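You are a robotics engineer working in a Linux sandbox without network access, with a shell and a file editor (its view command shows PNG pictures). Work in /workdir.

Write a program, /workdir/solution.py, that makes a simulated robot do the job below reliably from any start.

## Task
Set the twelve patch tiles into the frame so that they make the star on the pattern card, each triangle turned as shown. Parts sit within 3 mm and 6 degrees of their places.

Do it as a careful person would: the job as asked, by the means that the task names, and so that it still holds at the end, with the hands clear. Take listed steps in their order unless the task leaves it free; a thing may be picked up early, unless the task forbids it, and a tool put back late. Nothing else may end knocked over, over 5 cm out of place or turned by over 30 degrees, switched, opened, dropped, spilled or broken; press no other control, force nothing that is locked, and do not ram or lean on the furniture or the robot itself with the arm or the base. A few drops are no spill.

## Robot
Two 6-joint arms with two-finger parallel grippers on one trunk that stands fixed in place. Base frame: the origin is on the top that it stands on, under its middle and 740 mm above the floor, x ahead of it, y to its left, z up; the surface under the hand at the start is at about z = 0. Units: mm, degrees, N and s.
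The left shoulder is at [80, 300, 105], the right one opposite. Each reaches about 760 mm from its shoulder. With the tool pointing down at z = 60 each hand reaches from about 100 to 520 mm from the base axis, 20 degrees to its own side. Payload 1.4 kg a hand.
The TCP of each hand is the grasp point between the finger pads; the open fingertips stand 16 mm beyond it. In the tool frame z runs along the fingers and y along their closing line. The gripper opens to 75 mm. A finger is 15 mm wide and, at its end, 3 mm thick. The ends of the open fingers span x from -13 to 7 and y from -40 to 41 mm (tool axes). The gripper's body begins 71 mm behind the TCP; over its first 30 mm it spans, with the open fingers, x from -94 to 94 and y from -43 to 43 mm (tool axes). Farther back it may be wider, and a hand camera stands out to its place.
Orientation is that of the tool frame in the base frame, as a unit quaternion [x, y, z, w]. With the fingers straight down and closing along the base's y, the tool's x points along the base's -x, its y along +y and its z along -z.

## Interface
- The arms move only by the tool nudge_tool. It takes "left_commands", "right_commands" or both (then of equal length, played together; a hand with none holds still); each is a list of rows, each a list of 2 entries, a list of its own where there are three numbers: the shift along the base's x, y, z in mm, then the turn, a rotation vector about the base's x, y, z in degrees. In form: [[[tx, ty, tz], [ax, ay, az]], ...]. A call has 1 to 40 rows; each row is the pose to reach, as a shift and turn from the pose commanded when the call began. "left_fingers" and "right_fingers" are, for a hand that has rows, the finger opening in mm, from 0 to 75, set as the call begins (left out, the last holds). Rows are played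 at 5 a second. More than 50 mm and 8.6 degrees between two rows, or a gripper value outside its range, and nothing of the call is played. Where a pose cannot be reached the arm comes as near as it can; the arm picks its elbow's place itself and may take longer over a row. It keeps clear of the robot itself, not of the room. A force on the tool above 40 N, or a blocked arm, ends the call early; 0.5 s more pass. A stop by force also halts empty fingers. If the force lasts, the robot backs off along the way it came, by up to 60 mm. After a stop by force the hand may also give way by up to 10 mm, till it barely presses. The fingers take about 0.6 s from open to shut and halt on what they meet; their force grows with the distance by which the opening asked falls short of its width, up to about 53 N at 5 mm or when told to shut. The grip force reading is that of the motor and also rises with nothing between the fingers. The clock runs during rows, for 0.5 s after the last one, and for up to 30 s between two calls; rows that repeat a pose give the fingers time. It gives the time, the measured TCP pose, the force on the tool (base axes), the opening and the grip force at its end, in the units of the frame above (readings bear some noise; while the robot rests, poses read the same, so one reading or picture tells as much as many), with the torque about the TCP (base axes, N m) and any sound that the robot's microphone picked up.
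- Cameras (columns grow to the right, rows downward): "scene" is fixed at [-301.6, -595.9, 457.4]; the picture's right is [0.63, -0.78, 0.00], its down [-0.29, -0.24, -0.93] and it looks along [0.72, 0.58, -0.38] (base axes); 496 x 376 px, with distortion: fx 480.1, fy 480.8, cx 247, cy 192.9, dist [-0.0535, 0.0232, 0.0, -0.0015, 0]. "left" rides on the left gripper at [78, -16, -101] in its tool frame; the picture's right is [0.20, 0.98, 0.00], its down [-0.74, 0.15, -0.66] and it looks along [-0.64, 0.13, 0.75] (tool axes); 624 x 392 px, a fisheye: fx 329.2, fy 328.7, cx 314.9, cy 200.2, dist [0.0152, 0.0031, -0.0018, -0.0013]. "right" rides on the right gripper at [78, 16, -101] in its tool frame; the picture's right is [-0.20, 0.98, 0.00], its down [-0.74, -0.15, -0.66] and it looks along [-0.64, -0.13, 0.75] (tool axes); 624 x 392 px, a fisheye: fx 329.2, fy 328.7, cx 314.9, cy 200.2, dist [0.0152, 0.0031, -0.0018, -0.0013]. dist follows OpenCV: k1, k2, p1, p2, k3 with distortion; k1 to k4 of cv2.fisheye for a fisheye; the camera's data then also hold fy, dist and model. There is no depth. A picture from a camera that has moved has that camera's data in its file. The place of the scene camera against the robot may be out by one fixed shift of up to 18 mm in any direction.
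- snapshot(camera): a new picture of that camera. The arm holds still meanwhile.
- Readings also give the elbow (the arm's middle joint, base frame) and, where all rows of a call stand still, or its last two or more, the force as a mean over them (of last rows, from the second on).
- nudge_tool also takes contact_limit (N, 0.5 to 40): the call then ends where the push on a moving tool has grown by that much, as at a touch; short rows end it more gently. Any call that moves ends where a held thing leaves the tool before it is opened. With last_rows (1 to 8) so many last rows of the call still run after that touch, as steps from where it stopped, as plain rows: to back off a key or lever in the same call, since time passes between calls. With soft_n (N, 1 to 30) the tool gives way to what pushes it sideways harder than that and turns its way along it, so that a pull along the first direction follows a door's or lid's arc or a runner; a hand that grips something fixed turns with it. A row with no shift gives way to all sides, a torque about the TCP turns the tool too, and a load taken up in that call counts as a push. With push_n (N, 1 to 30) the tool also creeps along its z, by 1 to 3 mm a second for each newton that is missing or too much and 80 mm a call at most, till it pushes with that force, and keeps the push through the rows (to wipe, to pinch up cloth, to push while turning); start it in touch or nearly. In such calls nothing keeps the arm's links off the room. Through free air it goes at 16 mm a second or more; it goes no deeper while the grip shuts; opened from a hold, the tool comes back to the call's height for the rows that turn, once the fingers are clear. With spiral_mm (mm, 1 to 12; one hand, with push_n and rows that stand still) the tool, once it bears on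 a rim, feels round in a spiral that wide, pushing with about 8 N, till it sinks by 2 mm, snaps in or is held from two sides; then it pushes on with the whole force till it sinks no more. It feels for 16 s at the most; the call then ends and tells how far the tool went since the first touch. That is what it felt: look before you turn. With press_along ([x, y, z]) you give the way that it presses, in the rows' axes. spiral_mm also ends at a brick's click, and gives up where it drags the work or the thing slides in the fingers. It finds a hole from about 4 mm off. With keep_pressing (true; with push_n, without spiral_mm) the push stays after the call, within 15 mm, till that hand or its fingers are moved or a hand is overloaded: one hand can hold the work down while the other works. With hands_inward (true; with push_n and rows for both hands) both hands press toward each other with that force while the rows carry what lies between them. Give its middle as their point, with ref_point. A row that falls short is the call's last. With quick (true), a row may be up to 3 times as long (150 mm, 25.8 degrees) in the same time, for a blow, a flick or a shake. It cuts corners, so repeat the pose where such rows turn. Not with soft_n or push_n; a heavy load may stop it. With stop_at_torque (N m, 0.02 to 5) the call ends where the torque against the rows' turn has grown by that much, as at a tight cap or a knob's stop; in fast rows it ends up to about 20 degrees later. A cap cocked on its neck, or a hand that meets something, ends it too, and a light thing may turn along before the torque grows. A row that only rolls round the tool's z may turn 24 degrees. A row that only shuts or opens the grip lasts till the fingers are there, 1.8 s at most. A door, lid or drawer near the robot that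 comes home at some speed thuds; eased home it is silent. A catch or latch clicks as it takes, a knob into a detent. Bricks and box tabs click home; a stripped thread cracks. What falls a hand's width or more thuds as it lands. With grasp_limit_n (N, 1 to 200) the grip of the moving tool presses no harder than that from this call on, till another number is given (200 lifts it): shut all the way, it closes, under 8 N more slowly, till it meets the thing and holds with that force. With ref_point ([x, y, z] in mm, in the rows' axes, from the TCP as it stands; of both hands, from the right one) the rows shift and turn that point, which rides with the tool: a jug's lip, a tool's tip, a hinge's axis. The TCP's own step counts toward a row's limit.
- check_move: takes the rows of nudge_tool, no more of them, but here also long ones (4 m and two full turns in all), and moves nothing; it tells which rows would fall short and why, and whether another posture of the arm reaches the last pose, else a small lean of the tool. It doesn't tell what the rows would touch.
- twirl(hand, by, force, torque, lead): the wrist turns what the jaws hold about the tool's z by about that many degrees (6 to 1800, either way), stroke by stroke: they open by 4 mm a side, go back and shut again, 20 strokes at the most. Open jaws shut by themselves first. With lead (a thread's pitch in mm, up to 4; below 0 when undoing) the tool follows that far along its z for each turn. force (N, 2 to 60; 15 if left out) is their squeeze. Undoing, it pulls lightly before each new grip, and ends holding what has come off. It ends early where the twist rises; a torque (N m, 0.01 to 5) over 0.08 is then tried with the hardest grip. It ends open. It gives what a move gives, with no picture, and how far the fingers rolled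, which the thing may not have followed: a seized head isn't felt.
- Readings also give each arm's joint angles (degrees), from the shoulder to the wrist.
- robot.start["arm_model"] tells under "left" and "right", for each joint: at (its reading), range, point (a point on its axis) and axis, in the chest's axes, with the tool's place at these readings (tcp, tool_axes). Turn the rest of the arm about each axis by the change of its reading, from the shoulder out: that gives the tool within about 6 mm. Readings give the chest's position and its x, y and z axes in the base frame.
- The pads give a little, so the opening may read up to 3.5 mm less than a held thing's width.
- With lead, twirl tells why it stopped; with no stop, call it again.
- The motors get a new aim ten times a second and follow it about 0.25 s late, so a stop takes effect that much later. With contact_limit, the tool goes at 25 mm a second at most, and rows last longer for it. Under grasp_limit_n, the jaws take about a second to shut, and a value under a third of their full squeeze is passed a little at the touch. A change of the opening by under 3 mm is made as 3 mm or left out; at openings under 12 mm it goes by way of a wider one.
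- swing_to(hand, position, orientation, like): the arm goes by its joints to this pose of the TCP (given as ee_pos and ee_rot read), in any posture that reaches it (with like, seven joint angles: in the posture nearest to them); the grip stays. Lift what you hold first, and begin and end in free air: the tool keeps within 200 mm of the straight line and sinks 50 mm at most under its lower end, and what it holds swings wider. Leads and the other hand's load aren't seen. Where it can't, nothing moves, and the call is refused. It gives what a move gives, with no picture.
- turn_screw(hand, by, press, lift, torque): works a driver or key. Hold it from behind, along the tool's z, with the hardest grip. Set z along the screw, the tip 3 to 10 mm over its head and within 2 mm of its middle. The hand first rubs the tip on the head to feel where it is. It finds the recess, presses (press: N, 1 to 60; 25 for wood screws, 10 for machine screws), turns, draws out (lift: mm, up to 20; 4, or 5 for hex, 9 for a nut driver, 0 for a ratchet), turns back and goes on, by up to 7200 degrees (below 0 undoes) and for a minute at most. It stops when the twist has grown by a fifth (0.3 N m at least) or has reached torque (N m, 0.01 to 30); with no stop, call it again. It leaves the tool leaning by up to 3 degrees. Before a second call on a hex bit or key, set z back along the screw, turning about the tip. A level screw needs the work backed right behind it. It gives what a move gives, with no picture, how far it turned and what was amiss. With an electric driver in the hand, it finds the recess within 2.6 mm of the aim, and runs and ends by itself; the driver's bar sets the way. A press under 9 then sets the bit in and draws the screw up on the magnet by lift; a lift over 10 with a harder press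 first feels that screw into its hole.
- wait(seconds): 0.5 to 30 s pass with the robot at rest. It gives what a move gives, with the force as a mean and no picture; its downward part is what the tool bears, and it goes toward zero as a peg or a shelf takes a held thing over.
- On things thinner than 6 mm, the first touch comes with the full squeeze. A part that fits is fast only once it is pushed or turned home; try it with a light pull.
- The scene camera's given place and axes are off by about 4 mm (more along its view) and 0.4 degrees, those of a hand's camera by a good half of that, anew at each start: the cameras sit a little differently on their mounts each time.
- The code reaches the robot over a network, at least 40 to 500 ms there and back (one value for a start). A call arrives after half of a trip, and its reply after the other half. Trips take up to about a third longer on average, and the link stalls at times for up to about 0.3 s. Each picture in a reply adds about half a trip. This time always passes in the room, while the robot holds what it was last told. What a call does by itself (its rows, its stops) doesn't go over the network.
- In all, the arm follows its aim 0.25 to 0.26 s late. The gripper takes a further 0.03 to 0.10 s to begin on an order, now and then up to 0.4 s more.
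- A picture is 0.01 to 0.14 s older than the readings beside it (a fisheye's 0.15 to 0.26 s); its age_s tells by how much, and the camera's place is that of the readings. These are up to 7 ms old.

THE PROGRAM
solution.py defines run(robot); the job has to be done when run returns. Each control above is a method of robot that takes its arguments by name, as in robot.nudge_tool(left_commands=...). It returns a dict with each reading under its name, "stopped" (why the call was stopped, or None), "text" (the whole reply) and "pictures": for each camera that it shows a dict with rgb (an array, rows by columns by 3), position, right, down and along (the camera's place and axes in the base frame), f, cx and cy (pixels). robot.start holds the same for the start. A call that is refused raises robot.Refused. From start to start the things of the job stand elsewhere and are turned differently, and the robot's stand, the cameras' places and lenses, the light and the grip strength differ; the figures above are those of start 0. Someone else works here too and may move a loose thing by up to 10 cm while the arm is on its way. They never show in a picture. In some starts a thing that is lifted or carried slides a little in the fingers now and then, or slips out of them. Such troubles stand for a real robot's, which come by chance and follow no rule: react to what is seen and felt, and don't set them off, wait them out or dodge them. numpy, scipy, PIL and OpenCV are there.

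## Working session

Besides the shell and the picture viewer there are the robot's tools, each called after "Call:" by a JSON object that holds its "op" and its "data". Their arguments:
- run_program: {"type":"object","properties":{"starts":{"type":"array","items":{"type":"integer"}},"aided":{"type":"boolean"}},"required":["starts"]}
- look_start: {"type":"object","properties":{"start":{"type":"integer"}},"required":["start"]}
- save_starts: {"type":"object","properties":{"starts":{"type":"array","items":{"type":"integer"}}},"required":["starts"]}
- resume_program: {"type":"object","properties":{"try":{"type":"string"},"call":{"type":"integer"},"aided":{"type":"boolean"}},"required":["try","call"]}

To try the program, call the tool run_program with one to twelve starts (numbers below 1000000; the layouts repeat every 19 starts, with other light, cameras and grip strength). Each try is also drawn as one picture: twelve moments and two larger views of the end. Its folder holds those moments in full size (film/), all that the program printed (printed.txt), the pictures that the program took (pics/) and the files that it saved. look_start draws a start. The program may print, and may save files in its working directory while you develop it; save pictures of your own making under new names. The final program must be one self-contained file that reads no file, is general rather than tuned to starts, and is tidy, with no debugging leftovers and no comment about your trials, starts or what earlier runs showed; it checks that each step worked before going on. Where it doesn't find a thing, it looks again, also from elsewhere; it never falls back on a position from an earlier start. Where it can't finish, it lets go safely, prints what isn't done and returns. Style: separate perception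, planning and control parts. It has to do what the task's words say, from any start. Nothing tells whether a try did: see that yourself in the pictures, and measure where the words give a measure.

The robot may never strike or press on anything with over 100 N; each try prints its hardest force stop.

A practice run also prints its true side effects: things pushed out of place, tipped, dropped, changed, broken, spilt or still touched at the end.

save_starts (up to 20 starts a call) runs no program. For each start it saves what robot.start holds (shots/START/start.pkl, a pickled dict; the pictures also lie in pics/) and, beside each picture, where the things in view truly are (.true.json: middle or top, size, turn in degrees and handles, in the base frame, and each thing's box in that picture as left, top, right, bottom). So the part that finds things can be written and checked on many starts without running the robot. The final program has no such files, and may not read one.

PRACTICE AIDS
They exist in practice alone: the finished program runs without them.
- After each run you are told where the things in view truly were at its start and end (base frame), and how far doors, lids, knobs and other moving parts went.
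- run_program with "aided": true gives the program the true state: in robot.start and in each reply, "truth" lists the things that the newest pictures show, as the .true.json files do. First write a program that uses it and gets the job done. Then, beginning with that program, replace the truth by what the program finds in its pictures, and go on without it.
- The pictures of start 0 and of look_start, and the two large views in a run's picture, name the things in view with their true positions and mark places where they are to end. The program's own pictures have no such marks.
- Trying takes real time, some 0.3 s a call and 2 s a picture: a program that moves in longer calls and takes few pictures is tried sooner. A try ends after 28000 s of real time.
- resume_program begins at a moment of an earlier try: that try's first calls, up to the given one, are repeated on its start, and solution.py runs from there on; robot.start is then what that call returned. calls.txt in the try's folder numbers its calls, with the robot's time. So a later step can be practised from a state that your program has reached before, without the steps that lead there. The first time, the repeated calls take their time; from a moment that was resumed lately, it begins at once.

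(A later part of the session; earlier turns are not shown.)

```bash
cd /workdir && sed -n 18,110p /tmp/trace_8_8.txt | sed 's/frame True//; s/seen.*open [0-9]*//; s/look [lr] //' | cut -c1-170
```

```text
  28     035_right [ 479.9 -353.2   79.2] frame False 0/0   F [-3.7  0.4 -0.7]
  30     038_right [ 484.6 -348.9   35.3] frame False 0/0   F [-0.8 -0.4  1.2]
  32     shut 42.8
  33   pick True
  35     044_right [447.5 -48.3  75.9]  212/213 s4.1  held[-5.1  0.5  6.9] rel[ 7.2 -4.8 33.5  0.2  0.1 -0.4] F [-3.4 -2.2 -2.3]
  37     046_right [437.9 -42.6  52.2]  218/222 s3.0  held[-5.   0.4  6.3] rel[-3.   0.3 10.8 -0.2  0.8  0.5] F [-1.4 -2.6 -1.4]
  39     048_right [440.6 -41.1  53.9]  225/228 s1.7  held[-5.   0.3  6.2] rel[-0.2  1.3 12.8  0.   0.1  0.2] F [-4.8 -2.9 -2.1]
  41     051_right [441.2 -41.5  40.9]  185/187 s2.6  held[-4.8  0.4  5.7] rel[-0.6  0.9  0.4  0.2 -0.4 -0.1] F [-4.2 -1.9  0.4]
  41   insert True
  44     054_right [443.5 -43.5  73.6]  226/243 s2.3   F [-2.5 -1.2 -1.5]
  44 MOVE right blue [ 387.6 -368.4   26. ] yaw -16 tilt 0.6 None -> (2, 0) 0 pitch 0
  47     058_right [ 387.5 -367.4   76.1]  120/131 s1.5   F [ 1.9 -1.   0.8]
  49     060_right [ 384.1 -372.3   33.8]  112/126 s1.4   F [-0.3  0.6  0.9]
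  51     shut 42.8
  52   pick True
  54     066_right [ 390.6 -105.5   75.8]  392/401 s0.5  held[-2.1 -0.1  6.9] rel[ 1.7  0.  33.1  0.8 -0.1  0.4] F [5.8 3.1 0.6]
  56     069_right [ 389.4 -106.4   55.8]  362/370 s1.6  held[-2.  -0.1  7. ] rel[ 0.6 -1.2 13.1  0.3  0.2 -0.1] F [ 0.2 -0.1  0.6]
  58     071_right [ 388.6 -106.4   43.8]  328/343 s1.0  held[-2.2 -0.2  7.2] rel[-0.1 -0.7  0.7  1.4 -0.  -0. ] F [0.2 0.6 1.1]
  58   insert True
  61     075_right [ 387.7 -107.1   72.8]  387/426 s1.2   F [-2.1 -0.5 -2.4]
  61 MOVE right red [ 484.5 -215.4   24.8] yaw 80 tilt 0.9 None -> (2, 1) 2 pitch 10
  64     079_right [ 480.8 -213.2   78.3] frame False 48/48   F [-1.7 -0.3 -1. ]
  66     081_right [ 477.5 -215.7   34.3] frame False 43/43   F [0.6 0.  1.3]
  68     shut 42.8
  69   pick True
  71     088_right [386.3 -47.2  77.7]  298/320 s0.9  held[-2.8  0.1  6.8] rel[-1.4  0.2 35.6 -0.6  0.2  0.1] F [2.2 1.2 0.1]
  73     090_right [387.2 -45.9  56. ]  294/312 s2.0  held[-3.2  0.   7.6] rel[-0.2  2.2 13.3  0.2  0.1  0.1] F [-0.1  0.2  0.6]
  75     092_right [387.6 -49.4  51.8]  285/301 s1.3  held[-2.9  0.2  7.2] rel[-0.1 -1.7  9.3 -0.   0.4  0.2] F [ 1.1  2.  -0.4]
  77     095_right [390.7 -45.9  49.6]  279/299 s2.4  held[-3.1  0.2  7.6] rel[ 3.7  2.2  6.9  1.4 -1.   0.2] F [-2.  -1.4 11.2]
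  79     097_right [387.9 -49.2  76.9]  299/318 s1.7  held[-3.4  0.1  8. ] rel[ 0.8 -0.8 33.7  0.4 -0.1  0.1] F [-2.1 -0.5 -0.6]
  81     099_right [386.4 -48.1  56. ]  294/312 s0.8  held[-3.1  0.2  7.6] rel[-0.7  0.1 13.1 -0.2 -0.   0.2] F [ 0.1 -0.9  1.2]
  83     102_right [389.  -45.5  49.5]  279/297 s2.2  held[-3.2  0.1  7.7] rel[ 2.   2.7  6.6  1.3 -0.4 -0.2] F [-3.  -1.7 11.8]
  85     104_right [387.4 -48.3  75.9]  305/325 s1.3  held[-3.5  0.1  8.2] rel[ 0.4  0.2 32.5 -0.1  0.1 -0.1] F [-0.1 -0.3  0.2]
  87     106_right [387.2 -48.6  57.4]  300/316 s0.7  held[-3.2  0.2  7.8] rel[ 0.  -0.4 14.3 -0.2  0.1 -0.1] F [-1.2 -0.3  0.8]
  89     109_right [389.7 -46.4  49.6]  268/287 s2.0  held[-3.1  0.2  7.5] rel[ 2.9  1.8  7.   1.4 -0.8 -0.1] F [-1.9 -2.  15.1]
  89   insert False
  89   put_back
  94     115_right [ 477.4 -216.7   74.2] frame False 46/46   F [-3.  -0.5 -1.1]
  94 MOVE right red [ 236.  -278.9   24.7] yaw 26 tilt 0.3 None -> (2, 1) 2 pitch 0
  97     118_right [ 235.6 -277.1   75.7] frame False 0/2   F [1.6 1.7 0.2]
  99     121_right [ 236.3 -277.5   34.2] frame False 0/0   F [ 0.3 -0.5  0.6]
 100     shut 42.8
 101   pick True
 103     126_right [385.9 -44.7  77.3]  303/321 s1.3  held[-1.3  0.1  7.5] rel[-1.3  0.2 33.8  0.6  0.1 -0.2] F [4.9 4.9 0.7]
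 105     128_right [387.7 -44.3  56.9]  302/314 s1.6  held[-1.   0.2  7.3] rel[ 0.4 -0.1 13.7 -0.2  0.   0. ] F [ 0.8 -0.1  0.5]
 107     130_right [383.9 -43.2  49.9]  309/318 s3.0  held[-1.   0.1  7.5] rel[-3.9  1.7  6.5  1.4  0.3  0.6] F [ 0.4  2.2 13.9]
 109     132_right [387.5 -44.   77.3]  305/321 s1.5  held[-1.   0.2  7.5] rel[-0.6  0.3 33.9  0.4  0.2  0.2] F [-2.5 -2.3  0.2]
 111     135_right [387.5 -45.1  54.9]  286/299 s1.0  held[-0.9  0.2  7.5] rel[-0.6 -1.  11.4 -0.2  0.2  0.2] F [-1.3  0.3  0.3]
 113     137_right [390.9 -42.2  50.1]  280/294 s1.8  held[-1.1  0.1  7.8] rel[ 3.1  2.3  6.4  0.5 -1.  -0.2] F [-1.1 -0.3 12.9]
 115     139_right [388.3 -44.9  75.4]  306/323 s1.6  held[-1.2  0.2  7.8] rel[ 0.2 -0.4 31.7  0.3  0.  -0. ] F [3.1 1.5 1. ]
 117     141_right [388.  -45.3  58. ]  293/306 s0.6  held[-1.   0.1  7.6] rel[-0.3 -1.1 14.5 -0.5  0.5 -0. ] F [0.9 0.1 1.6]
 119     144_right [391.1 -41.4  50.2]  283/298 s1.9  held[-1.   0.1  7.7] rel[ 3.5  2.7  6.6  0.8 -1.1 -0.2] F [-1.3 -1.4 12.9]
 119   insert False
 119   put_back
 124     150_right [ 233.9 -278.8   72.6] frame False 0/0   F [ 0.   0.5 -0.5]
 124 MOVE right red [ 481.8 -217.4   26.1] yaw 80 tilt 0.5 None -> (2, 1) 2 pitch 18
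 127     153_right [ 473.8 -214.9   81.6] frame False 45/45   F [-1.7 -0.7  1.1]
 129     155_right [ 477.1 -217.5   32.4] frame False 32/33   F [-0.2  0.4 -0.3]
 130     shut 42.8
 131   pick True
 133     160_right [389.6 -48.4  77.8]  308/325 s1.0  held[-3.4  0.2  8.1] rel[ 1.8  0.5 35.2  0.5  0.2 -0.5] F [-2.5 -1.7 -1.9]
 135     162_right [387.3 -49.6  56.4]  287/311 s2.0  held[-3.2  0.2  8.2] rel[-0.3 -0.9 13.7 -0.   0.6 -0.1] F [-0.1 -0.4  1.1]
 137     164_right [389.2 -46.4  49. ]  255/287 s1.7  held[-3.   0.1  8.1] rel[ 2.2  2.3  6.4  1.2 -0.9 -0.2] F [-2.2 -3.4 12. ]
 139     167_right [384.9 -48.1  75.1]  310/327 s1.9  held[-3.5  0.3  8.5] rel[-2.5  1.3 32.2  0.8 -0.3  0.8] F [-1.5 -0.6 -1.3]
 141     169_right [386.4 -48.7  54.4]  281/306 s1.0  held[-3.1  0.2  8.1] rel[-0.9  0.2 11.7 -0.4  0.2  0.2] F [ 0.  -0.2  0.7]
 143     171_right [390.5 -46.5  49.2]  255/288 s1.7  held[-3.   0.2  8.1] rel[ 3.5  2.3  6.6  0.8 -0.7 -0.3] F [-2.8 -2.4 11.4]
 145     173_right [388.2 -49.3  75.2]  307/327 s1.9  held[-3.2  0.2  8.2] rel[ 1.2 -0.3 32.6  0.1  0.1 -0.1] F [4.7 2.9 1.6]
 147     175_right [386.4 -50.2  56.3]  287/309 s1.6  held[-3.2  0.2  8.2] rel[-0.5 -1.2 13.6 -0.2  0.2  0.1] F [-0.9 -0.9  0.5]
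 149     178_right [389.9 -46.2  49. ]  255/289 s1.5  held[-3.   0.2  7.9] rel[ 3.2  2.4  6.6  0.8 -0.7 -0.2] F [-1.5 -3.4 13. ]
 149   insert False
 149   put_back
 154     183_right [ 475.8 -216.9   73.6] frame False 45/45   F [ 0.  -0.3 -1.2]
 154 MOVE right blue [ 317.7 -228.9   27.7] yaw 20 tilt 0.6 None -> (1, 0) 1 pitch 0
 157     187_right [ 317.  -230.8   77.9]  296/327 s1.0   F [3.5 0.2 0.1]
 159     189_right [ 313.4 -231.    33.4]  204/236 s1.7   F [ 0.8 -0.1  0.4]
 160     shut 42.8
 161   pick True
 163     193_right [ 325.8 -104.9   78.8]  322/331 s1.2  held[-2.5  0.2  7.4] rel[-2.7  2.1 35.5  0.4  0.6 -0.4] F [-2.5 -1.5 -0.7]
 165     195_right [ 328.  -106.4   55.4]  263/273 s1.1  held[-2.4  0.2  7.2] rel[-0.6  0.5 12.4  0.1  0.2 -0.1] F [-0.2 -0.9  0.2]
 167     198_right [ 331.5 -106.1   49.6]  246/252 s1.7  held[-2.6  0.1  7.2] rel[ 2.9  0.8  6.6  0.2 -1.6  0.4] F [-3.  -0.5 14.7]
 169     200_right [ 329.3 -107.7   77.7]  301/313 s1.3  held[-2.9  0.1  7.6] rel[ 0.6 -0.6 34.2 -0.4 -0.3  0.1] F [-1.3 -1.9 -0.5]
 171     202_right [ 328.6 -107.7   55.6]  247/257 s1.1  held[-2.5  0.2  7.1] rel[-0.2 -0.7 12.5  0.   0.2 -0. ] F [0.6 0.9 2.1]
 173     204_right [ 327.2 -106.    49.2]  241/250 s1.8  held[-2.5  0.2  7.1] rel[-1.9  1.1  6.3  2.7  0.4  0.7] F [-2.   1.1 19.2]
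 175     206_right [ 329.3 -107.3   76.9]  292/304 s2.4  held[-2.7  0.1  7.3] rel[ 0.6 -0.4 33.6  0.6  0.1 -0.2] F [-2.  -2.  -1.4]
 177     208_right [ 328.2 -107.6   54.9]  240/249 s0.9  held[-2.5  0.2  7.1] rel[-0.5 -1.  11.8 -0.  -0.   0.2] F [ 0.4 -0.5  0.9]
 179     211_right [ 331.5 -104.5   50. ]  244/251 s2.2  held[-2.5  0.1  7. ] rel[ 2.7  2.3  7.   1.1 -1.2  0.1] F [ 0.   0.4 17.3]
 179   insert False
 179   put_back
 184     216_right [ 313.6 -232.3   73.9]  297/322 s0.5   F [-0.1  0.3 -1.1]
 184 MOVE right blue [ 316.6 -231.2   26.4] yaw 20 tilt 0.4 None -> (1, 0) 1 pitch 0
 187     219_right [ 314.3 -229.3   76.6] frame False 15/15   F [0.9 0.5 0.3]
 189     222_right [ 317.4 -229.4   33.9] frame False 11/11   F [ 0.2 -0.3  0.5]
 190     shut 42.8
```

```bash
cd /workdir; ls; wc -l src/*.py; cat src/k_insert.py src/m_hand.py
```

```text
__pycache__
dev
pics
runs
shots
solution.py
src
start0
  181 src/a_geometry.py
  239 src/b_view.py
  118 src/c_calibration.py
   51 src/d_frame.py
  137 src/e_tiles.py
   84 src/f_card.py
  128 src/g_world.py
  169 src/j_plan.py
   16 src/k_insert.py
  109 src/m_hand.py
  272 src/z_job.py
 1504 total
HOVER = RIM - FLOOR + 5.0           # a tile waits so far above its seat, clear of the rim


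def way_in(seat, tool):
    """Poses of a tile from above its pocket down into it.

    It dips one corner into the pocket, slides till that corner's two walls guide it, and levels as it sinks.
    """
    toward = seat.R @ np.sign(seat.local(tool.place(100 * X)) * [1, 1, 0] + 1e-6 * (X + Y))
    axis = unit(np.cross(Z, toward))
    rim = RIM - FLOOR
    steps = ((-1.8, HOVER, 3.5), (-1.8, rim - 1.5, 3.5), (0, rim - 1.5, 3.5), (1.8, rim - 2, 3.5),
             (1.8, 1, 1.5), (0.5, -1.5, 0), (0, -1.5, 0))
    return [seat.moved(np.r_[toward * shift + height * Z, axis * dip]) for shift, height, dip in steps]


# =============================================================================
# Control: one hand
# =============================================================================

def read_tool(reply, side):
    return Pose(reply[side + "_ee_pos"], Rotation.from_quat(reply[side + "_ee_rot"]).as_matrix())


def read_mount(start, side):
    """A hand's camera in the axes of its tool."""
    picture = start["pictures"][side]
    axes = np.array([picture["right"], picture["down"], picture["along"]]).T
    return read_tool(start, side).inverse() @ Pose(picture["position"], turn(turn_vector(axes)))


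def between(first, last, step, angle=7.0):
    """Poses from `first` (left out) to `last`, no further apart than a step and an angle."""
    twist = last.minus(first)
    count = max(1, int(np.ceil(max(norm(twist[:3]) / step, norm(twist[3:]) / angle))))
    return [first.moved(twist * (i + 1) / count) for i in range(count)]


class Hand:
    """Moves one hand. Poses are true ones unless they are called readings or commands."""
    MOST_ROWS = 40
    GRIP_FORCE = 25

    def __init__(self, robot, side, calibration):
        self.robot, self.side, self.calibration = robot, side, calibration
        self.arm = calibration.kinematics[side]
        self.sign = np.sign(self.arm.points[0, 1])
        self.held = None        # the tile in the fingers, in the tool's axes
        self._note(robot.start)
        self.command = self.reading

    def _note(self, reply):
        self.reading = read_tool(reply, self.side)
        self.opening = reply[self.side + "_gripper_width"]
        self.calibration.follow(self.side, np.array(reply[self.side + "_joint angles"])[self.arm.used])

    @property
    def pose(self):
        return self.calibration.true_tool(self.side, self.reading)

    @property
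    def camera(self):
        return self.calibration.camera(self.side, self.reading)

    @property
    def grips_tile(self):
        return TILE - 5 < self.opening < TILE + 2.5

    def look(self):
        picture = self.robot.snapshot(camera=self.side)["pictures"][self.side]
        return View(picture, self.calibration.mount(self.side), self.opening)

    def _rows(self, commands):
        return {self.side + "_commands": [pose.minus(self.command).reshape(2, 3).tolist() for pose in commands]}

    def _commands(self, poses, step):
        """Commands that lead through the poses along straight lines; None if one can't be reached."""
        joints = self.calibration.joints_for(self.side, poses)
        if np.isnan(joints).any():
            return None
        commands = [self.command]
        for q in joints:
            commands += between(commands[-1], self.arm.pose(q), step)
        return commands[1:]

    def _play(self, commands, fingers=None, **options):
        """False if the hand was stopped or fell short."""
        if fingers is not None:
            options[self.side + "_fingers"] = float(fingers)
        for first in range(0, len(commands), self.MOST_ROWS):
            part = commands[first:first + self.MOST_ROWS]
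            reply = self.robot.nudge_tool(**self._rows(part), **options)
            self._note(reply)
            if reply["stopped"] or "out of reach" in reply["text"]:
                self.command = self.reading
                return False
            self.command = part[-1]
        return True

    def can_follow(self, poses):
        """Whether the robot finds these poses in reach and clear of its own body."""
        commands = self._commands(poses, 400)
        return commands is not None and "fall short" not in self.robot.check_move(**self._rows(commands[-40:]))["text"]

    def move(self, poses, step=35.0, fingers=None, touching=False):
        """Moves through the poses. In free air the next move is reckoned from where this one ends."""
        commands = self._commands(poses, step)
        arrived = commands is not None and self._play(commands + commands[-1:], fingers)
        if not touching:
            self.command = self.reading
        return arrived

    def shut(self):
        self._play([self.command], 0, grasp_limit_n=self.GRIP_FORCE)

    def open(self, width):
        self._play([self.command] * 2, width)
        self.held = None

    def feel_for_pocket(self):
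        """Presses down lightly and circles till the held tile sinks."""
        self._play([self.command] * 2, push_n=8, spiral_mm=4, press_along=[0, 0, -1])
        self.command = self.reading
```

```bash
cd /workdir; cat src/z_job.py
```

```text
# =============================================================================
# The job
# =============================================================================

class Job:
    """Looks, plans and carries tile after tile until the frame shows the card's pattern."""
    MOST_MOVES = 45
    RELEASE = 53        # opening that frees a tile between its neighbours

    def __init__(self, robot):
        sides = ("left", "right")
        calibration = Calibration({side: Kinematics(robot.start, side) for side in sides},
                                  {side: read_mount(robot.start, side) for side in sides})
        self.hands = {side: Hand(robot, side, calibration) for side in sides}
        self.world = World(calibration)
        self.planner = Planner(self.world)
        self.busy = None    # the hand that is away from its rest

    # ---- moving about ----

    def travel(self, hand, goal, fingers=None):
        """Brings a hand to a pose through free air; the other hand makes way first."""
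        if self.busy not in (None, hand):
            self.rest(self.busy)
        self.busy = hand
        for _ in range(3):
            way = goal and self.planner.way(hand.side, hand.pose, goal, hand.held and hand.held.pose)
            if way is None:
                return False
            hand.move(way, fingers=fingers)
            if hand.held and not hand.grips_tile:
                return False
            miss = hand.pose.minus(goal)
            if norm(miss[:3]) < 6 and norm(miss[3:]) < 4:
                return True
        return False

    def rest(self, hand):
        self.travel(hand, self.planner.outlook(hand.side, [280, hand.sign * 350, 115], hand.sign * 10))
        self.busy = None

    def look(self, hand):
        sight = self.world.update(hand.look(), hand.side, hand.reading, hand.held)
        if sight.held:
            hand.held.pose = sight.held
        return sight

    def look_from(self, hand, position, yaw, pitch=0):
        """Looks from a place, with shut fingers as they hide less; None if the hand can't get there."""
        if self.travel(hand, self.planner.outlook(hand.side, position, yaw, pitch), fingers=0):
            return self.look(hand)
        return None

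    # ---- finding things ----

    def find_frame(self, hand):
        """Looks till the frame has been seen from two places, which also tells where the hand truly is."""
        seen = 0
        for x, y, yaw in ((250, 150, -30), (320, 140, -80), (220, 100, -10), (300, 220, -50), (200, 170, -70)):
            sight = self.look_from(hand, [x, hand.sign * y, 125], hand.sign * yaw)
            seen += bool(sight and sight.shows_frame)
            if seen == 2:
                break
        return seen > 0

    def read_card(self, hand):
        """Looks at the card past the fingers; a partial reading tells where to aim next."""
        block = self.world.frame.p * [1, 1, 0] + [260, -50, 135]
        for x, y, aside in ((260, 180, 30), (260, 180, 30), (230, 120, -33), (300, 220, 22), (240, 100, 40)):
            position = np.array([x, hand.sign * y, 150])
            way = block - position + 120 * X
            yaw = np.degrees(np.arctan2(way[1], way[0])) + hand.sign * aside
            if self.travel(hand, self.planner.outlook(hand.side, position, yaw, 40), fingers=0):
                card = read_card(hand.look(), hand.camera, block)
                if card and card.complete:
                    self.world.card = card
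                    return
                block = card.pose.p if card else block

    def survey(self, hand, thorough=False):
        """Looks over the hand's side of the table till no tile is missing."""
        places = [(290, -25, 0), (290, 15, 0), (200, 15, -10), (200, -35, -10)]
        if thorough:
            places += [(340, -50, 0), (360, -10, 10), (340, 30, 0), (240, -65, 0), (230, 50, 0), (160, -10, -20)]
        for radius, bearing, pitch in places:
            if self.world.tiles_missing():
                yaw = hand.sign * bearing
                position = hand.arm.points[0] * [1, 1, 0] + turn(yaw * Z) @ [radius, 0, 115]
                self.look_from(hand, position, yaw, pitch)

    def hands_in_turn(self):
        return sorted(self.hands.values(), key=lambda hand: hand is not self.busy)

    def inspect(self):
        """Looks afresh at every tile in the frame; true if all of them sit as the card shows."""
        for tile in self.world.tiles:
            tile.doubt = np.inf
        for x, y, yaw in ((-50, 45, -10), (40, 45, -10), (-40, 10, -50), (50, 70, -60)):
            for hand in self.hands_in_turn():
                unsure = [tile for tile in self.world.tiles if tile.seat and tile.doubt > 2]
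                if any(hand.sign * self.world.frame.local(tile.pose.p)[1] > 0 for tile in unsure):
                    self.look_from(hand, self.world.frame.place([x, hand.sign * y, 85]), hand.sign * yaw)
        return not self.world.open_cells()

    # ---- carrying a tile ----

    def sight_tile(self, hand, tile, within):
        """Looks, and gives the tile as it lies now if that is about where it was."""
        tile.doubt = np.inf
        near = [seen for seen in self.look(hand).tiles if seen.colour == tile.colour
                and norm(seen.pose.p - tile.pose.p) < within and abs(seen.pose.minus(tile.pose)[5]) < 15]
        return near[0] if near else None

    def pick(self, hand, move):
        """Takes the move's tile and lifts it; gives the pose at which it lay, or None."""
        tool, above = move.tile.pose @ move.grasp, lifted(move.tile.pose) @ move.grasp
        if not (self.travel(hand, above, self.planner.opening_for(tool, move.tile)) and hand.can_follow([tool])):
            self.planner.shun(tool, Planner.NO_WAY / 2)
            return None
        tile = self.sight_tile(hand, move.tile, 25)
        if tile is None:
            self.planner.shun(tool, 10)
        if tile is None or (self.world.is_home(tile) and not self.world.is_home(move.tile)):
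            return None
        tool, above = tile.pose @ move.grasp, lifted(tile.pose) @ move.grasp
        opening = self.planner.opening_for(tool, tile)
        if abs(opening - hand.opening) > 3:
            hand.open(opening)
        near = tile.pose.shifted(18 * tile.pose.R[:, 2]) @ move.grasp
        if hand.move([near, near, tool], step=10) and self.close_on(hand, tile, move.grasp):
            self.world.tiles = [other for other in self.world.tiles if norm(other.pose.p - tile.pose.p) > 15]
            hand.move([above], step=12)
            return tile.pose
        self.planner.shun(tool, 10)
        hand.open(opening)
        hand.move([above], step=12)
        self.look(hand)
        return None

    def close_on(self, hand, tile, grasp):
        """Shuts the fingers, once they are seen to stand on either side of the tile."""
        tile = self.sight_tile(hand, tile, 12) or tile
        miss = hand.pose.minus(tile.pose @ grasp)
        if norm(miss[:3]) > 8:
            return False
        if abs(miss[2]) > 1.5 or norm(miss[:2]) > 4:
            hand.move([tile.pose @ grasp])
        hand.shut()
        if hand.grips_tile:
            lay = hand.pose.inverse() @ tile.pose
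            hand.held = Tile(tile.colour, Pose(lay.p * [1, 0, 1], grasp.R.T))
        return hand.grips_tile

    def line_up(self, hand, cell, turns):
        """Brings the held tile just over its pocket; true once it is seen to be there."""
        miss = None
        for attempt in range(7):
            seat = self.world.frame @ seated(cell, turns)
            if miss is None or norm(miss[:2]) > 12:
                arrived = self.travel(hand, lifted(seat) @ hand.held.pose.inverse())
            else:
                arrived = hand.move([seat.shifted(HOVER * Z) @ hand.held.pose.inverse()], step=10)
            if not (arrived and hand.grips_tile):
                return False
            sight = self.look(hand)
            if self.world.tiles_over(cell):
                return False
            miss = self.off_seat(hand, cell, turns) if sight.shows_frame else None
            if miss is not None and (sight.held or attempt > 2):
                if abs(miss[2] - HOVER) < 3 and norm(miss[:2]) < 1.5 + 0.3 * attempt and norm(miss[3:]) < 1.5:
                    return True
        return False

    def off_seat(self, hand, cell, turns):
        """The twist by which the held tile is away from its seat."""
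        return (hand.pose @ hand.held.pose).minus(self.world.frame @ seated(cell, turns))

    def insert(self, hand, cell, turns):
        """Sets the held tile into a pocket; true once it is seen to be down in it."""
        for _ in range(3):
            if not self.line_up(hand, cell, turns):
                return False
            self.lower(hand, self.world.frame @ seated(cell, turns))
            self.world.calibration.loosen_frame(0.5, 0.15)
            if not hand.grips_tile:
                return False
            self.look(hand)
            miss = self.off_seat(hand, cell, turns)
            if miss[2] < 3.5 and norm(miss[:2]) < 3:
                return True
        return False

    def lower(self, hand, seat):
        hand.move([pose @ hand.held.pose.inverse() for pose in way_in(seat, hand.pose)], step=2, touching=True)

    def put_back(self, hand, place):
        """Lays the held tile down where it was taken."""
        if self.travel(hand, lifted(place) @ hand.held.pose.inverse()):
            hand.move([place @ hand.held.pose.inverse()], step=10, touching=True)

    def let_go(self, hand):
        """Opens the fingers, rises and looks what has become of the tile."""
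        hand.open(self.RELEASE)
        hand.move([hand.pose.shifted(Z * max(0.0, CARRY_Z + 22 - hand.pose.p[2]))], step=12)
        self.look(hand)

    def carry(self, move):
        hand = self.hands[move.side]
        place = self.pick(hand, move)
        if place is None:
            return
        if not (hand.grips_tile and self.insert(hand, move.cell, move.turns)) and hand.grips_tile:
            self.planner.shun(self.world.frame @ seated(move.cell, move.turns) @ move.grasp, 10)
            self.put_back(hand, place)
        self.let_go(hand)

    # ---- the whole ----

    def prepare(self):
        for hand in self.hands.values():
            self.find_frame(hand)
            if self.world.frame_known and not self.world.card:
                self.read_card(hand)
            if self.world.card:
                self.survey(hand)

    def work(self):
        """Does the job; gives None, or what isn't done."""
        for _ in range(2):
            if not self.world.card:
                self.prepare()
        if not self.world.card:
            return "no tile is set: " + ("the card can't be read" if self.world.frame_known else "no frame was found")
        missing, stuck = 0, 0
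        for _ in range(self.MOST_MOVES):
            if self.world.tiles_missing() > missing:
                for hand in self.hands_in_turn():
                    self.survey(hand, thorough=True)
            missing = self.world.tiles_missing()
            if not self.world.open_cells() and self.inspect():
                return None
            move = self.planner.next_move(self.busy and self.busy.side)
            if move:
                self.carry(move)
            elif stuck < 2:
                stuck, missing = stuck + 1, 0
                self.planner.shunned.clear()
                for hand in self.hands_in_turn():
                    self.find_frame(hand)
            else:
                break
        cells = ", ".join(f"row {4 - i} column {4 - j}" for i, j in self.world.open_cells())
        return f"no right tile sits in {cells}" if cells else None

    def finish(self):
        """Leaves the hands empty and clear of the work."""
        for hand in self.hands_in_turn():
            if hand.held:
                hand.move([hand.pose.shifted(-Z * max(0.0, hand.pose.p[2] - 45))], step=8, touching=True)
                self.let_go(hand)
        if self.busy:
            self.rest(self.busy)


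def run(robot):
    job = Job(robot)
    try:
        undone = job.work()
    except robot.Refused as refusal:
        undone = f"the robot refused a call: {refusal}"
    job.finish()
    print(f"Not done: {undone}." if undone else "All twelve tiles sit in the frame as the card shows.")
```

```bash
cd /workdir; cat src/a_geometry.py src/c_calibration.py src/g_world.py
```

```text
"""Sets twelve patch tiles into their frame as the pattern card shows.

Parts: geometry and kinematics, perception, planning, control, and the job.
Lengths are in mm, angles in degrees and forces in N.
"""
import copy
import itertools
from dataclasses import dataclass, replace

import cv2
import numpy as np
from scipy.optimize import linear_sum_assignment
from scipy.spatial.transform import Rotation

# =============================================================================
# Geometry and kinematics
# =============================================================================

BOARD_Z = 8.0           # top of the work board
TILE = 45.0             # side of a tile
TILE_HEIGHT = 19.0
OUTLINE = 44.5          # side of a tile as a picture shows it
BEVEL = 1.0             # of a tile's edges
FRAME = 260.0           # side of the frame
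PITCH = 60.0            # from pocket to pocket
POCKET = 46.5           # side of a pocket
RIM = 16.0              # top of the frame above its foot
FLOOR = 9.3             # floor of a pocket above the frame's foot
FINGER_TIP = 16.0       # fingertips beyond the TCP

X, Y, Z = np.eye(3)
SIDES = np.array([X, Y, -X, -Y])
TOOL_DOWN = np.diag([-1.0, 1.0, -1.0])
TILE_CORNERS = np.array([*itertools.product((-TILE / 2, TILE / 2), (-TILE / 2, TILE / 2), (0, -TILE_HEIGHT))])
CORNERS = [(i, j) for i in (0, 3) for j in (0, 3)]
CELLS = [c for c in itertools.product(range(4), repeat=2) if c not in CORNERS]


def turn(vector):
    """Rotation matrices for rotation vectors."""
    vector = np.asarray(vector, float)
    matrix = Rotation.from_rotvec(vector.reshape(-1, 3), degrees=True).as_matrix()
    return matrix.reshape(vector.shape[:-1] + (3, 3))


def turn_vector(matrix):
    """Rotation vectors for rotation matrices."""
    vector = Rotation.from_matrix(matrix.reshape(-1, 3, 3)).as_rotvec(degrees=True)
    return vector.reshape(matrix.shape[:-2] + (3,))


def wrap(angle, period=360.0):
    return (angle + period / 2) % period - period / 2


def norm(vectors):
    return np.linalg.norm(vectors, axis=-1)


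def unit(vectors):
    return vectors / np.maximum(norm(vectors), 1e-9)[..., None]


class Pose:
    """A rigid transform: position p and rotation matrix R."""

    def __init__(self, p=(0, 0, 0), R=np.eye(3)):
        self.p, self.R = np.array(p, float), np.array(R, float)

    @staticmethod
    def level(p, yaw):
        return Pose(p, turn(yaw * Z))

    def __matmul__(self, other):
        return Pose(self.place(other.p), self.R @ other.R)

    def inverse(self):
        return Pose(-self.p @ self.R, self.R.T)

    def place(self, points):
        """From this pose's own axes to the outer ones."""
        return np.asarray(points) @ self.R.T + self.p

    def local(self, points):
        """From the outer axes to this pose's own."""
        return (np.asarray(points) - self.p) @ self.R

    def shifted(self, shift):
        return Pose(self.p + shift, self.R)

    def moved(self, twist):
        """Shifted by twist[:3] and turned about its own origin by twist[3:]."""
        return Pose(self.p + twist[:3], turn(twist[3:]) @ self.R)

    def minus(self, other):
        """The twist that moves `other` here."""
        return np.r_[self.p - other.p, turn_vector(self.R @ other.R.T)]

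    @property
    def yaw(self):
        return np.degrees(np.arctan2(self.R[1, 0] - self.R[0, 1], self.R[0, 0] + self.R[1, 1]))

    @property
    def tilt(self):
        return np.degrees(np.arccos(np.clip(self.R[2, 2], -1, 1)))


def cell_centre(cell, height=0.0):
    return np.array([(cell[0] - 1.5) * PITCH, (cell[1] - 1.5) * PITCH, height])


def seated(cell, turns=0):
    """The pose, in the frame's axes, of a tile that sits in a pocket; its origin is the middle of its top."""
    return Pose.level(cell_centre(cell, FLOOR + TILE_HEIGHT), 90 * turns)


def over_frame(frame, point, border=0.0):
    return np.abs(frame.local(point)[:2]).max() < FRAME / 2 + border


def pointing_down(position, yaw, pitch=0.0):
    """A tool pose; with a positive pitch the fingers point away from the camera's side."""
    return Pose(position, turn(yaw * Z) @ turn(-pitch * Y) @ TOOL_DOWN)


class Kinematics:
    """One arm's joints as the robot describes them; works on whole batches."""

    def __init__(self, start, side):
        model, chest = start["arm_model"][side], np.array(start["chest position"])
        self.used = norm(np.array(model["axis"])) > 0.5
        self.home = np.array(model["at"])[self.used]
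        self.limits = np.array(model["range"])[self.used]
        self.points = np.array(model["point"])[self.used] + chest
        self.axes = unit(np.array(model["axis"])[self.used])
        self.tool = Pose(model["tcp"] + chest, turn(turn_vector(np.array(model["tool_axes"]).T)))

    def chain(self, q):
        """The tool's position and rotation, and each joint's point and axis."""
        turns = turn((q - self.home)[..., None] * self.axes)
        R, shift = np.broadcast_to(np.eye(3), q.shape[:-1] + (3, 3)), np.zeros(q.shape[:-1] + (3,))
        points, axes = [], []
        for j, point in enumerate(self.points):
            points.append(R @ point + shift)
            axes.append(R @ self.axes[j])
            R = R @ turns[..., j, :, :]
            shift = points[-1] - R @ point
        return R @ self.tool.p + shift, R @ self.tool.R, np.stack(points, -2), np.stack(axes, -2)

    def pose(self, q):
        return Pose(*self.chain(q)[:2])

    @staticmethod
    def jacobian(p, points, axes):
        """Twist at p for each degree of each joint."""
        shifts = np.radians(np.cross(axes, p[..., None, :] - points))
        return np.concatenate([shifts, axes], -1).swapaxes(-1, -2)

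    def solve(self, poses):
        """Joint angles for each pose; NaN where the arm is too short."""
        p, R = np.array([a.p for a in poses]), np.array([a.R for a in poses])
        q = np.tile(self.home, (len(poses), 1))
        weight = np.array([1, 1, 1, 3, 3, 3.0])
        for _ in range(30):
            at_p, at_R, points, axes = self.chain(q)
            miss = np.concatenate([p - at_p, turn_vector(R @ at_R.swapaxes(1, 2))], 1) * weight
            if norm(miss).max() < 0.01:
                break
            J = self.jacobian(at_p, points, axes) * weight[:, None]
            Jt = J.swapaxes(1, 2)
            step = np.linalg.solve(Jt @ J + 0.01 * np.eye(6), Jt @ miss[..., None])[..., 0]
            q = q + step / np.maximum(np.abs(step).max(1, keepdims=True) / 20, 1)
        q[norm(miss) > 0.2] = np.nan
        return wrap(q)

    def margin(self, q):
        """How far the joints stay from their nearest end."""
        room = np.minimum(q - self.limits[:, 0], self.limits[:, 1] - q).min(-1)
        return np.where(np.isnan(room), -90.0, room)


# =============================================================================
# Perception: where the hands truly are
# =============================================================================

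class Calibration:
    """A Kalman filter on how far each hand is from its reading, and on the frame's place.

    Every picture in which the frame is found improves both.
    """
    OFFSET, GAIN, PLAY = slice(0, 6), slice(6, 12), slice(12, 18)   # of the joints
    FOOT, MOUNT = slice(18, 24), slice(24, 30)                      # of the arm and of its camera
    PLAY_SPREAD = np.array([0.2, 0.15, 0.15, 0.25, 0.3, 0.2])
    ARM_SPREAD = np.r_[[2.0] * 6, [0.01] * 6, PLAY_SPREAD, 4, 4, 2.5, [0.2] * 3, [1.0] * 3, [0.3] * 3]
    FRAME_PART = slice(60, 64)                                      # x, y, z and yaw

    def __init__(self, kinematics, mounts):
        self.kinematics, self.mounts = kinematics, mounts
        self.part = {side: slice(30 * i, 30 * i + 30) for i, side in enumerate(kinematics)}
        self.joints = {side: arm.home for side, arm in kinematics.items()}
        self.state = np.zeros(64)
        self.covariance = np.diag(np.r_[self.ARM_SPREAD, self.ARM_SPREAD, np.ones(4)] ** 2)

    @property
    def frame(self):
        values = self.state[self.FRAME_PART]
        return Pose.level(values[:3], values[3])

    def set_frame(self, pose):
        self.state[self.FRAME_PART] = np.r_[pose.p, pose.yaw]
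        self.covariance[self.FRAME_PART] = self.covariance[:, self.FRAME_PART] = 0
        self.covariance[self.FRAME_PART, self.FRAME_PART] = np.diag([30.0, 30, 1, 8]) ** 2

    def loosen_frame(self, shift, yaw):
        """The frame may have been pushed by about so much."""
        self.covariance[self.FRAME_PART, self.FRAME_PART] += np.diag([shift, shift, 0, yaw]) ** 2

    def follow(self, side, joints):
        """What was learnt about the joints' play fades as they move on."""
        keep = 0.87 * np.exp(-np.abs(joints - self.joints[side]) / 8.0)
        index = np.arange(64)[self.part[side]][self.PLAY]
        self.state[index] *= keep
        self.covariance[index] *= keep[:, None]
        self.covariance[:, index] *= keep
        self.covariance[index, index] += self.PLAY_SPREAD ** 2 * (1 - keep ** 2)
        self.joints[side] = joints

    def _joint_error(self, side, joints):
        own = self.state[self.part[side]]
        return own[self.OFFSET] + own[self.GAIN] * (joints - self.kinematics[side].home) + own[self.PLAY]

    def _foot(self, side):
        """The move of the whole arm on its stand."""
        foot = Pose(self.kinematics[side].points[0])
        return foot.moved(self.state[self.part[side]][self.FOOT]) @ foot.inverse()

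    def mount(self, side):
        return self.mounts[side].moved(self.state[self.part[side]][self.MOUNT])

    def true_tool(self, side, reading):
        """Where the tool is when it reads so, at the present joint angles."""
        arm, joints = self.kinematics[side], self.joints[side]
        true = arm.pose(joints + self._joint_error(side, joints))
        return self._foot(side) @ true @ arm.pose(joints).inverse() @ reading

    def joints_for(self, side, poses):
        """The joint readings at which the tool truly takes these poses."""
        back = self._foot(side).inverse()
        true = self.kinematics[side].solve([back @ pose for pose in poses])
        return true - self._joint_error(side, true - self._joint_error(side, true))

    def poses_at(self, side, joints):
        """Where the tool truly is at these joint readings."""
        p, R, _, _ = self.kinematics[side].chain(joints + self._joint_error(side, joints))
        foot = self._foot(side)
        return [foot @ Pose(*both) for both in zip(p, R)]

    def camera(self, side, reading):
        return self.true_tool(side, reading) @ self.mount(side)

    def _frame_seen(self, side, reading):
        """The frame in the camera's axes, and how that changes with the state."""
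        arm, joints = self.kinematics[side], self.joints[side]
        tool, frame = self.true_tool(side, reading), self.frame
        camera = tool @ self.mount(side)
        _, _, points, axes = arm.chain(joints + self._joint_error(side, joints))
        by_joint = arm.jacobian(frame.p, points, axes)

        def by_twist(origin, axes):
            shifts = np.vstack([axes, np.zeros((3, 3))])
            return np.hstack([shifts, arm.jacobian(frame.p, np.tile(origin, (3, 1)), axes.T)])

        slope = np.zeros((6, 64))
        slope[:, self.part[side]] = -np.hstack([by_joint, by_joint * (joints - arm.home), by_joint,
                                                by_twist(arm.points[0], np.eye(3)), by_twist(camera.p, tool.R)])
        slope[:, self.FRAME_PART] = np.eye(6)[:, [0, 1, 2, 5]]
        return camera.inverse() @ frame, np.kron(np.eye(2), camera.R.T) @ slope

    def expect_frame(self, side, reading):
        pose, slope = self._frame_seen(side, reading)
        return pose, slope @ self.covariance @ slope.T + np.diag([0.3] * 3 + [0.08] * 3) ** 2

    def surprise(self, side, reading, fit):
        """By how many standard deviations a fit of the frame differs from what was expected."""
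        pose, covariance = self.expect_frame(side, reading)
        miss = fit.pose.minus(pose)
        return np.sqrt(miss @ np.linalg.solve(covariance + fit.covariance, miss))

    def learn(self, side, reading, fit):
        """Takes in a fit of the frame."""
        noise, before = fit.covariance, self.state.copy()
        for _ in range(3):
            pose, slope = self._frame_seen(side, reading)
            gain = self.covariance @ slope.T @ np.linalg.inv(slope @ self.covariance @ slope.T + noise)
            self.state = before + gain @ (fit.pose.minus(pose) + slope @ (self.state - before))
        keep = np.eye(64) - gain @ slope
        self.covariance = keep @ self.covariance @ keep.T + gain @ noise @ gain.T


# =============================================================================
# Perception: what is known of the table
# =============================================================================

@dataclass
class Sight:
    """What one picture shows."""
    shows_frame: bool
    held: Pose      # the tile in the fingers, in the tool's axes; None if it wasn't found
    tiles: list


class World:
    """The frame, the card and the tiles that lie about, kept up to date from the hands' pictures."""

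    def __init__(self, calibration):
        self.calibration = calibration
        self.frame_known = False
        self.card = None
        self.tiles = []

    @property
    def frame(self):
        return self.calibration.frame

    def is_home(self, tile):
        return tile.seat is not None and self.card.pattern[tile.seat[0]] == (tile.colour, tile.seat[1])

    def open_cells(self):
        done = [tile.seat[0] for tile in self.tiles if self.is_home(tile)]
        return [cell for cell in CELLS if cell not in done]

    def tiles_missing(self):
        wanted = [colour for colour, _ in self.card.pattern.values()]
        known = [tile.colour for tile in self.tiles]
        return sum(max(0, wanted.count(colour) - known.count(colour)) for colour in COLOURS)

    def tiles_over(self, cell):
        """The tiles that lie in or over a pocket."""
        pocket = self.frame @ seated(cell)
        ticks = np.linspace(-TILE / 2, TILE / 2, 5)
        top = [(x, y, 0) for x in ticks for y in ticks]
        return [tile for tile in self.tiles
                if np.abs(pocket.local(tile.pose.place(top))[:, :2]).max(1).min() < TILE / 2 + 3]

    def update(self, view, side, reading, held=None):
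        """Takes in a picture; `held` is the tile in the fingers, in the tool's axes."""
        in_hand = None
        if held:
            on_frame = over_frame(self.frame, self.calibration.true_tool(side, reading).p)
            in_hand = find_held_tile(view, held, on_frame)
            view = view.past_tile(in_hand or view.mount.inverse() @ held.pose)
        shows_frame = self._see_frame(view, side, reading)
        tiles = self._see_tiles(view, self.calibration.camera(side, reading), shows_frame) if self.card else []
        return Sight(shows_frame, in_hand and self.calibration.mount(side) @ in_hand, tiles)

    def _see_frame(self, view, side, reading):
        """Looks for the frame where it is expected, and all about if it plainly isn't there."""
        calibration, camera = self.calibration, self.calibration.camera(side, reading)
        if self.frame_known:
            expected, covariance = calibration.expect_frame(side, reading)
            fit = fit_frame(view, expected, covariance + spread(expected.R, (4, 4, 1), (0.3, 0.3, 1.5)),
                            [cell for cell in CELLS if not self.tiles_over(cell)],
                            [camera.inverse() @ tile.pose for tile in self.tiles])
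            if fit.share > 0.7 and fit.matched > 70:
                if calibration.surprise(side, reading, fit) > (6 if fit.matched > 100 else 4):
                    if fit.matched < 180:
                        return False
                    calibration.loosen_frame(10, 3)
                self._learn_frame(side, reading, fit)
                return True
            if fit.in_sight < 200:
                return False
        for rough in find_frames(view, camera):
            fit = fit_frame(view, rough, spread(rough.R, (30, 30, 15), (5, 5, 8)), [], [])
            if fit.share > 0.7 and fit.matched > 140:
                self._learn_frame(side, reading, fit, anew=True)
                return True
        return False

    def _learn_frame(self, side, reading, fit, anew=False):
        """Tiles that lie on the frame go along with it."""
        before = self.frame
        if anew:
            found = self.calibration.camera(side, reading) @ fit.pose
            self.calibration.set_frame(Pose.level([*found.p[:2], BOARD_Z], before.yaw + wrap(found.yaw - before.yaw, 90)))
            self.frame_known = True
        self.calibration.learn(side, reading, fit)
        for tile in self.tiles:
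            if over_frame(before, tile.pose.p):
                tile.pose = self.frame @ before.inverse() @ tile.pose

    def _see_tiles(self, view, camera, shows_frame):
        seen = [tile for tile in find_tiles(view, camera, self.frame) if self._credible(tile)]
        for tile in seen:
            if over_frame(self.frame, tile.pose.p):
                self._find_seat(tile, camera.p, np.clip(tile.doubt / 2, 1.0 if shows_frame else 1.5, 2.2))
            same = [old for old in self.tiles if norm(old.pose.p[:2] - tile.pose.p[:2]) < 30
                    and (old.colour == tile.colour or abs(old.pose.p[2] - tile.pose.p[2]) < 12)]
            if all(self._outdates(tile, old) for old in same):
                self.tiles = [old for old in self.tiles if old not in same] + [tile]
        self.tiles = [tile for tile in self.tiles if tile in seen or not plainly_gone(
            view, tile, camera, [other.pose for other in self.tiles if other is not tile])]
        return seen

    def _credible(self, tile):
        return tile.pose.tilt < 45 and 8 < tile.pose.p[2] < 70 and self.card.clearance(tile.pose.p) > 20

    @staticmethod
    def _outdates(new, old):
        """A sighting counts if it is about as good as the last one or shows that the tile has moved."""
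        change = new.pose.minus(old.pose)
        moved = norm(change[:2]) > 6 + 3 * new.doubt or abs(change[5]) > 12 or new.colour != old.colour
        return moved or new.doubt < max(1.3 * old.doubt, 1.6)

    def _find_seat(self, tile, eye, slack):
        """Notes the pocket in which a tile sits flat. One that seems sunk into the floor is nearer than it looks."""
        level = self.frame.p[2] + FLOOR + TILE_HEIGHT
        height = tile.pose.p[2] - level
        on_level = tile.pose.shifted((eye - tile.pose.p) * height / (tile.pose.p[2] - eye[2]))
        local = self.frame.inverse() @ on_level
        cell = min(CELLS, key=lambda cell: norm(local.p[:2] - cell_centre(cell)[:2]))
        turns = round(local.yaw / 90) % 4
        miss = local.minus(seated(cell, turns))
        if norm(miss[:2]) < 2.5 * slack and height < 2.5 * slack and local.tilt < 3.5 * slack and abs(miss[5]) < 4:
            tile.pose, tile.seat = on_level, (cell, turns)
```

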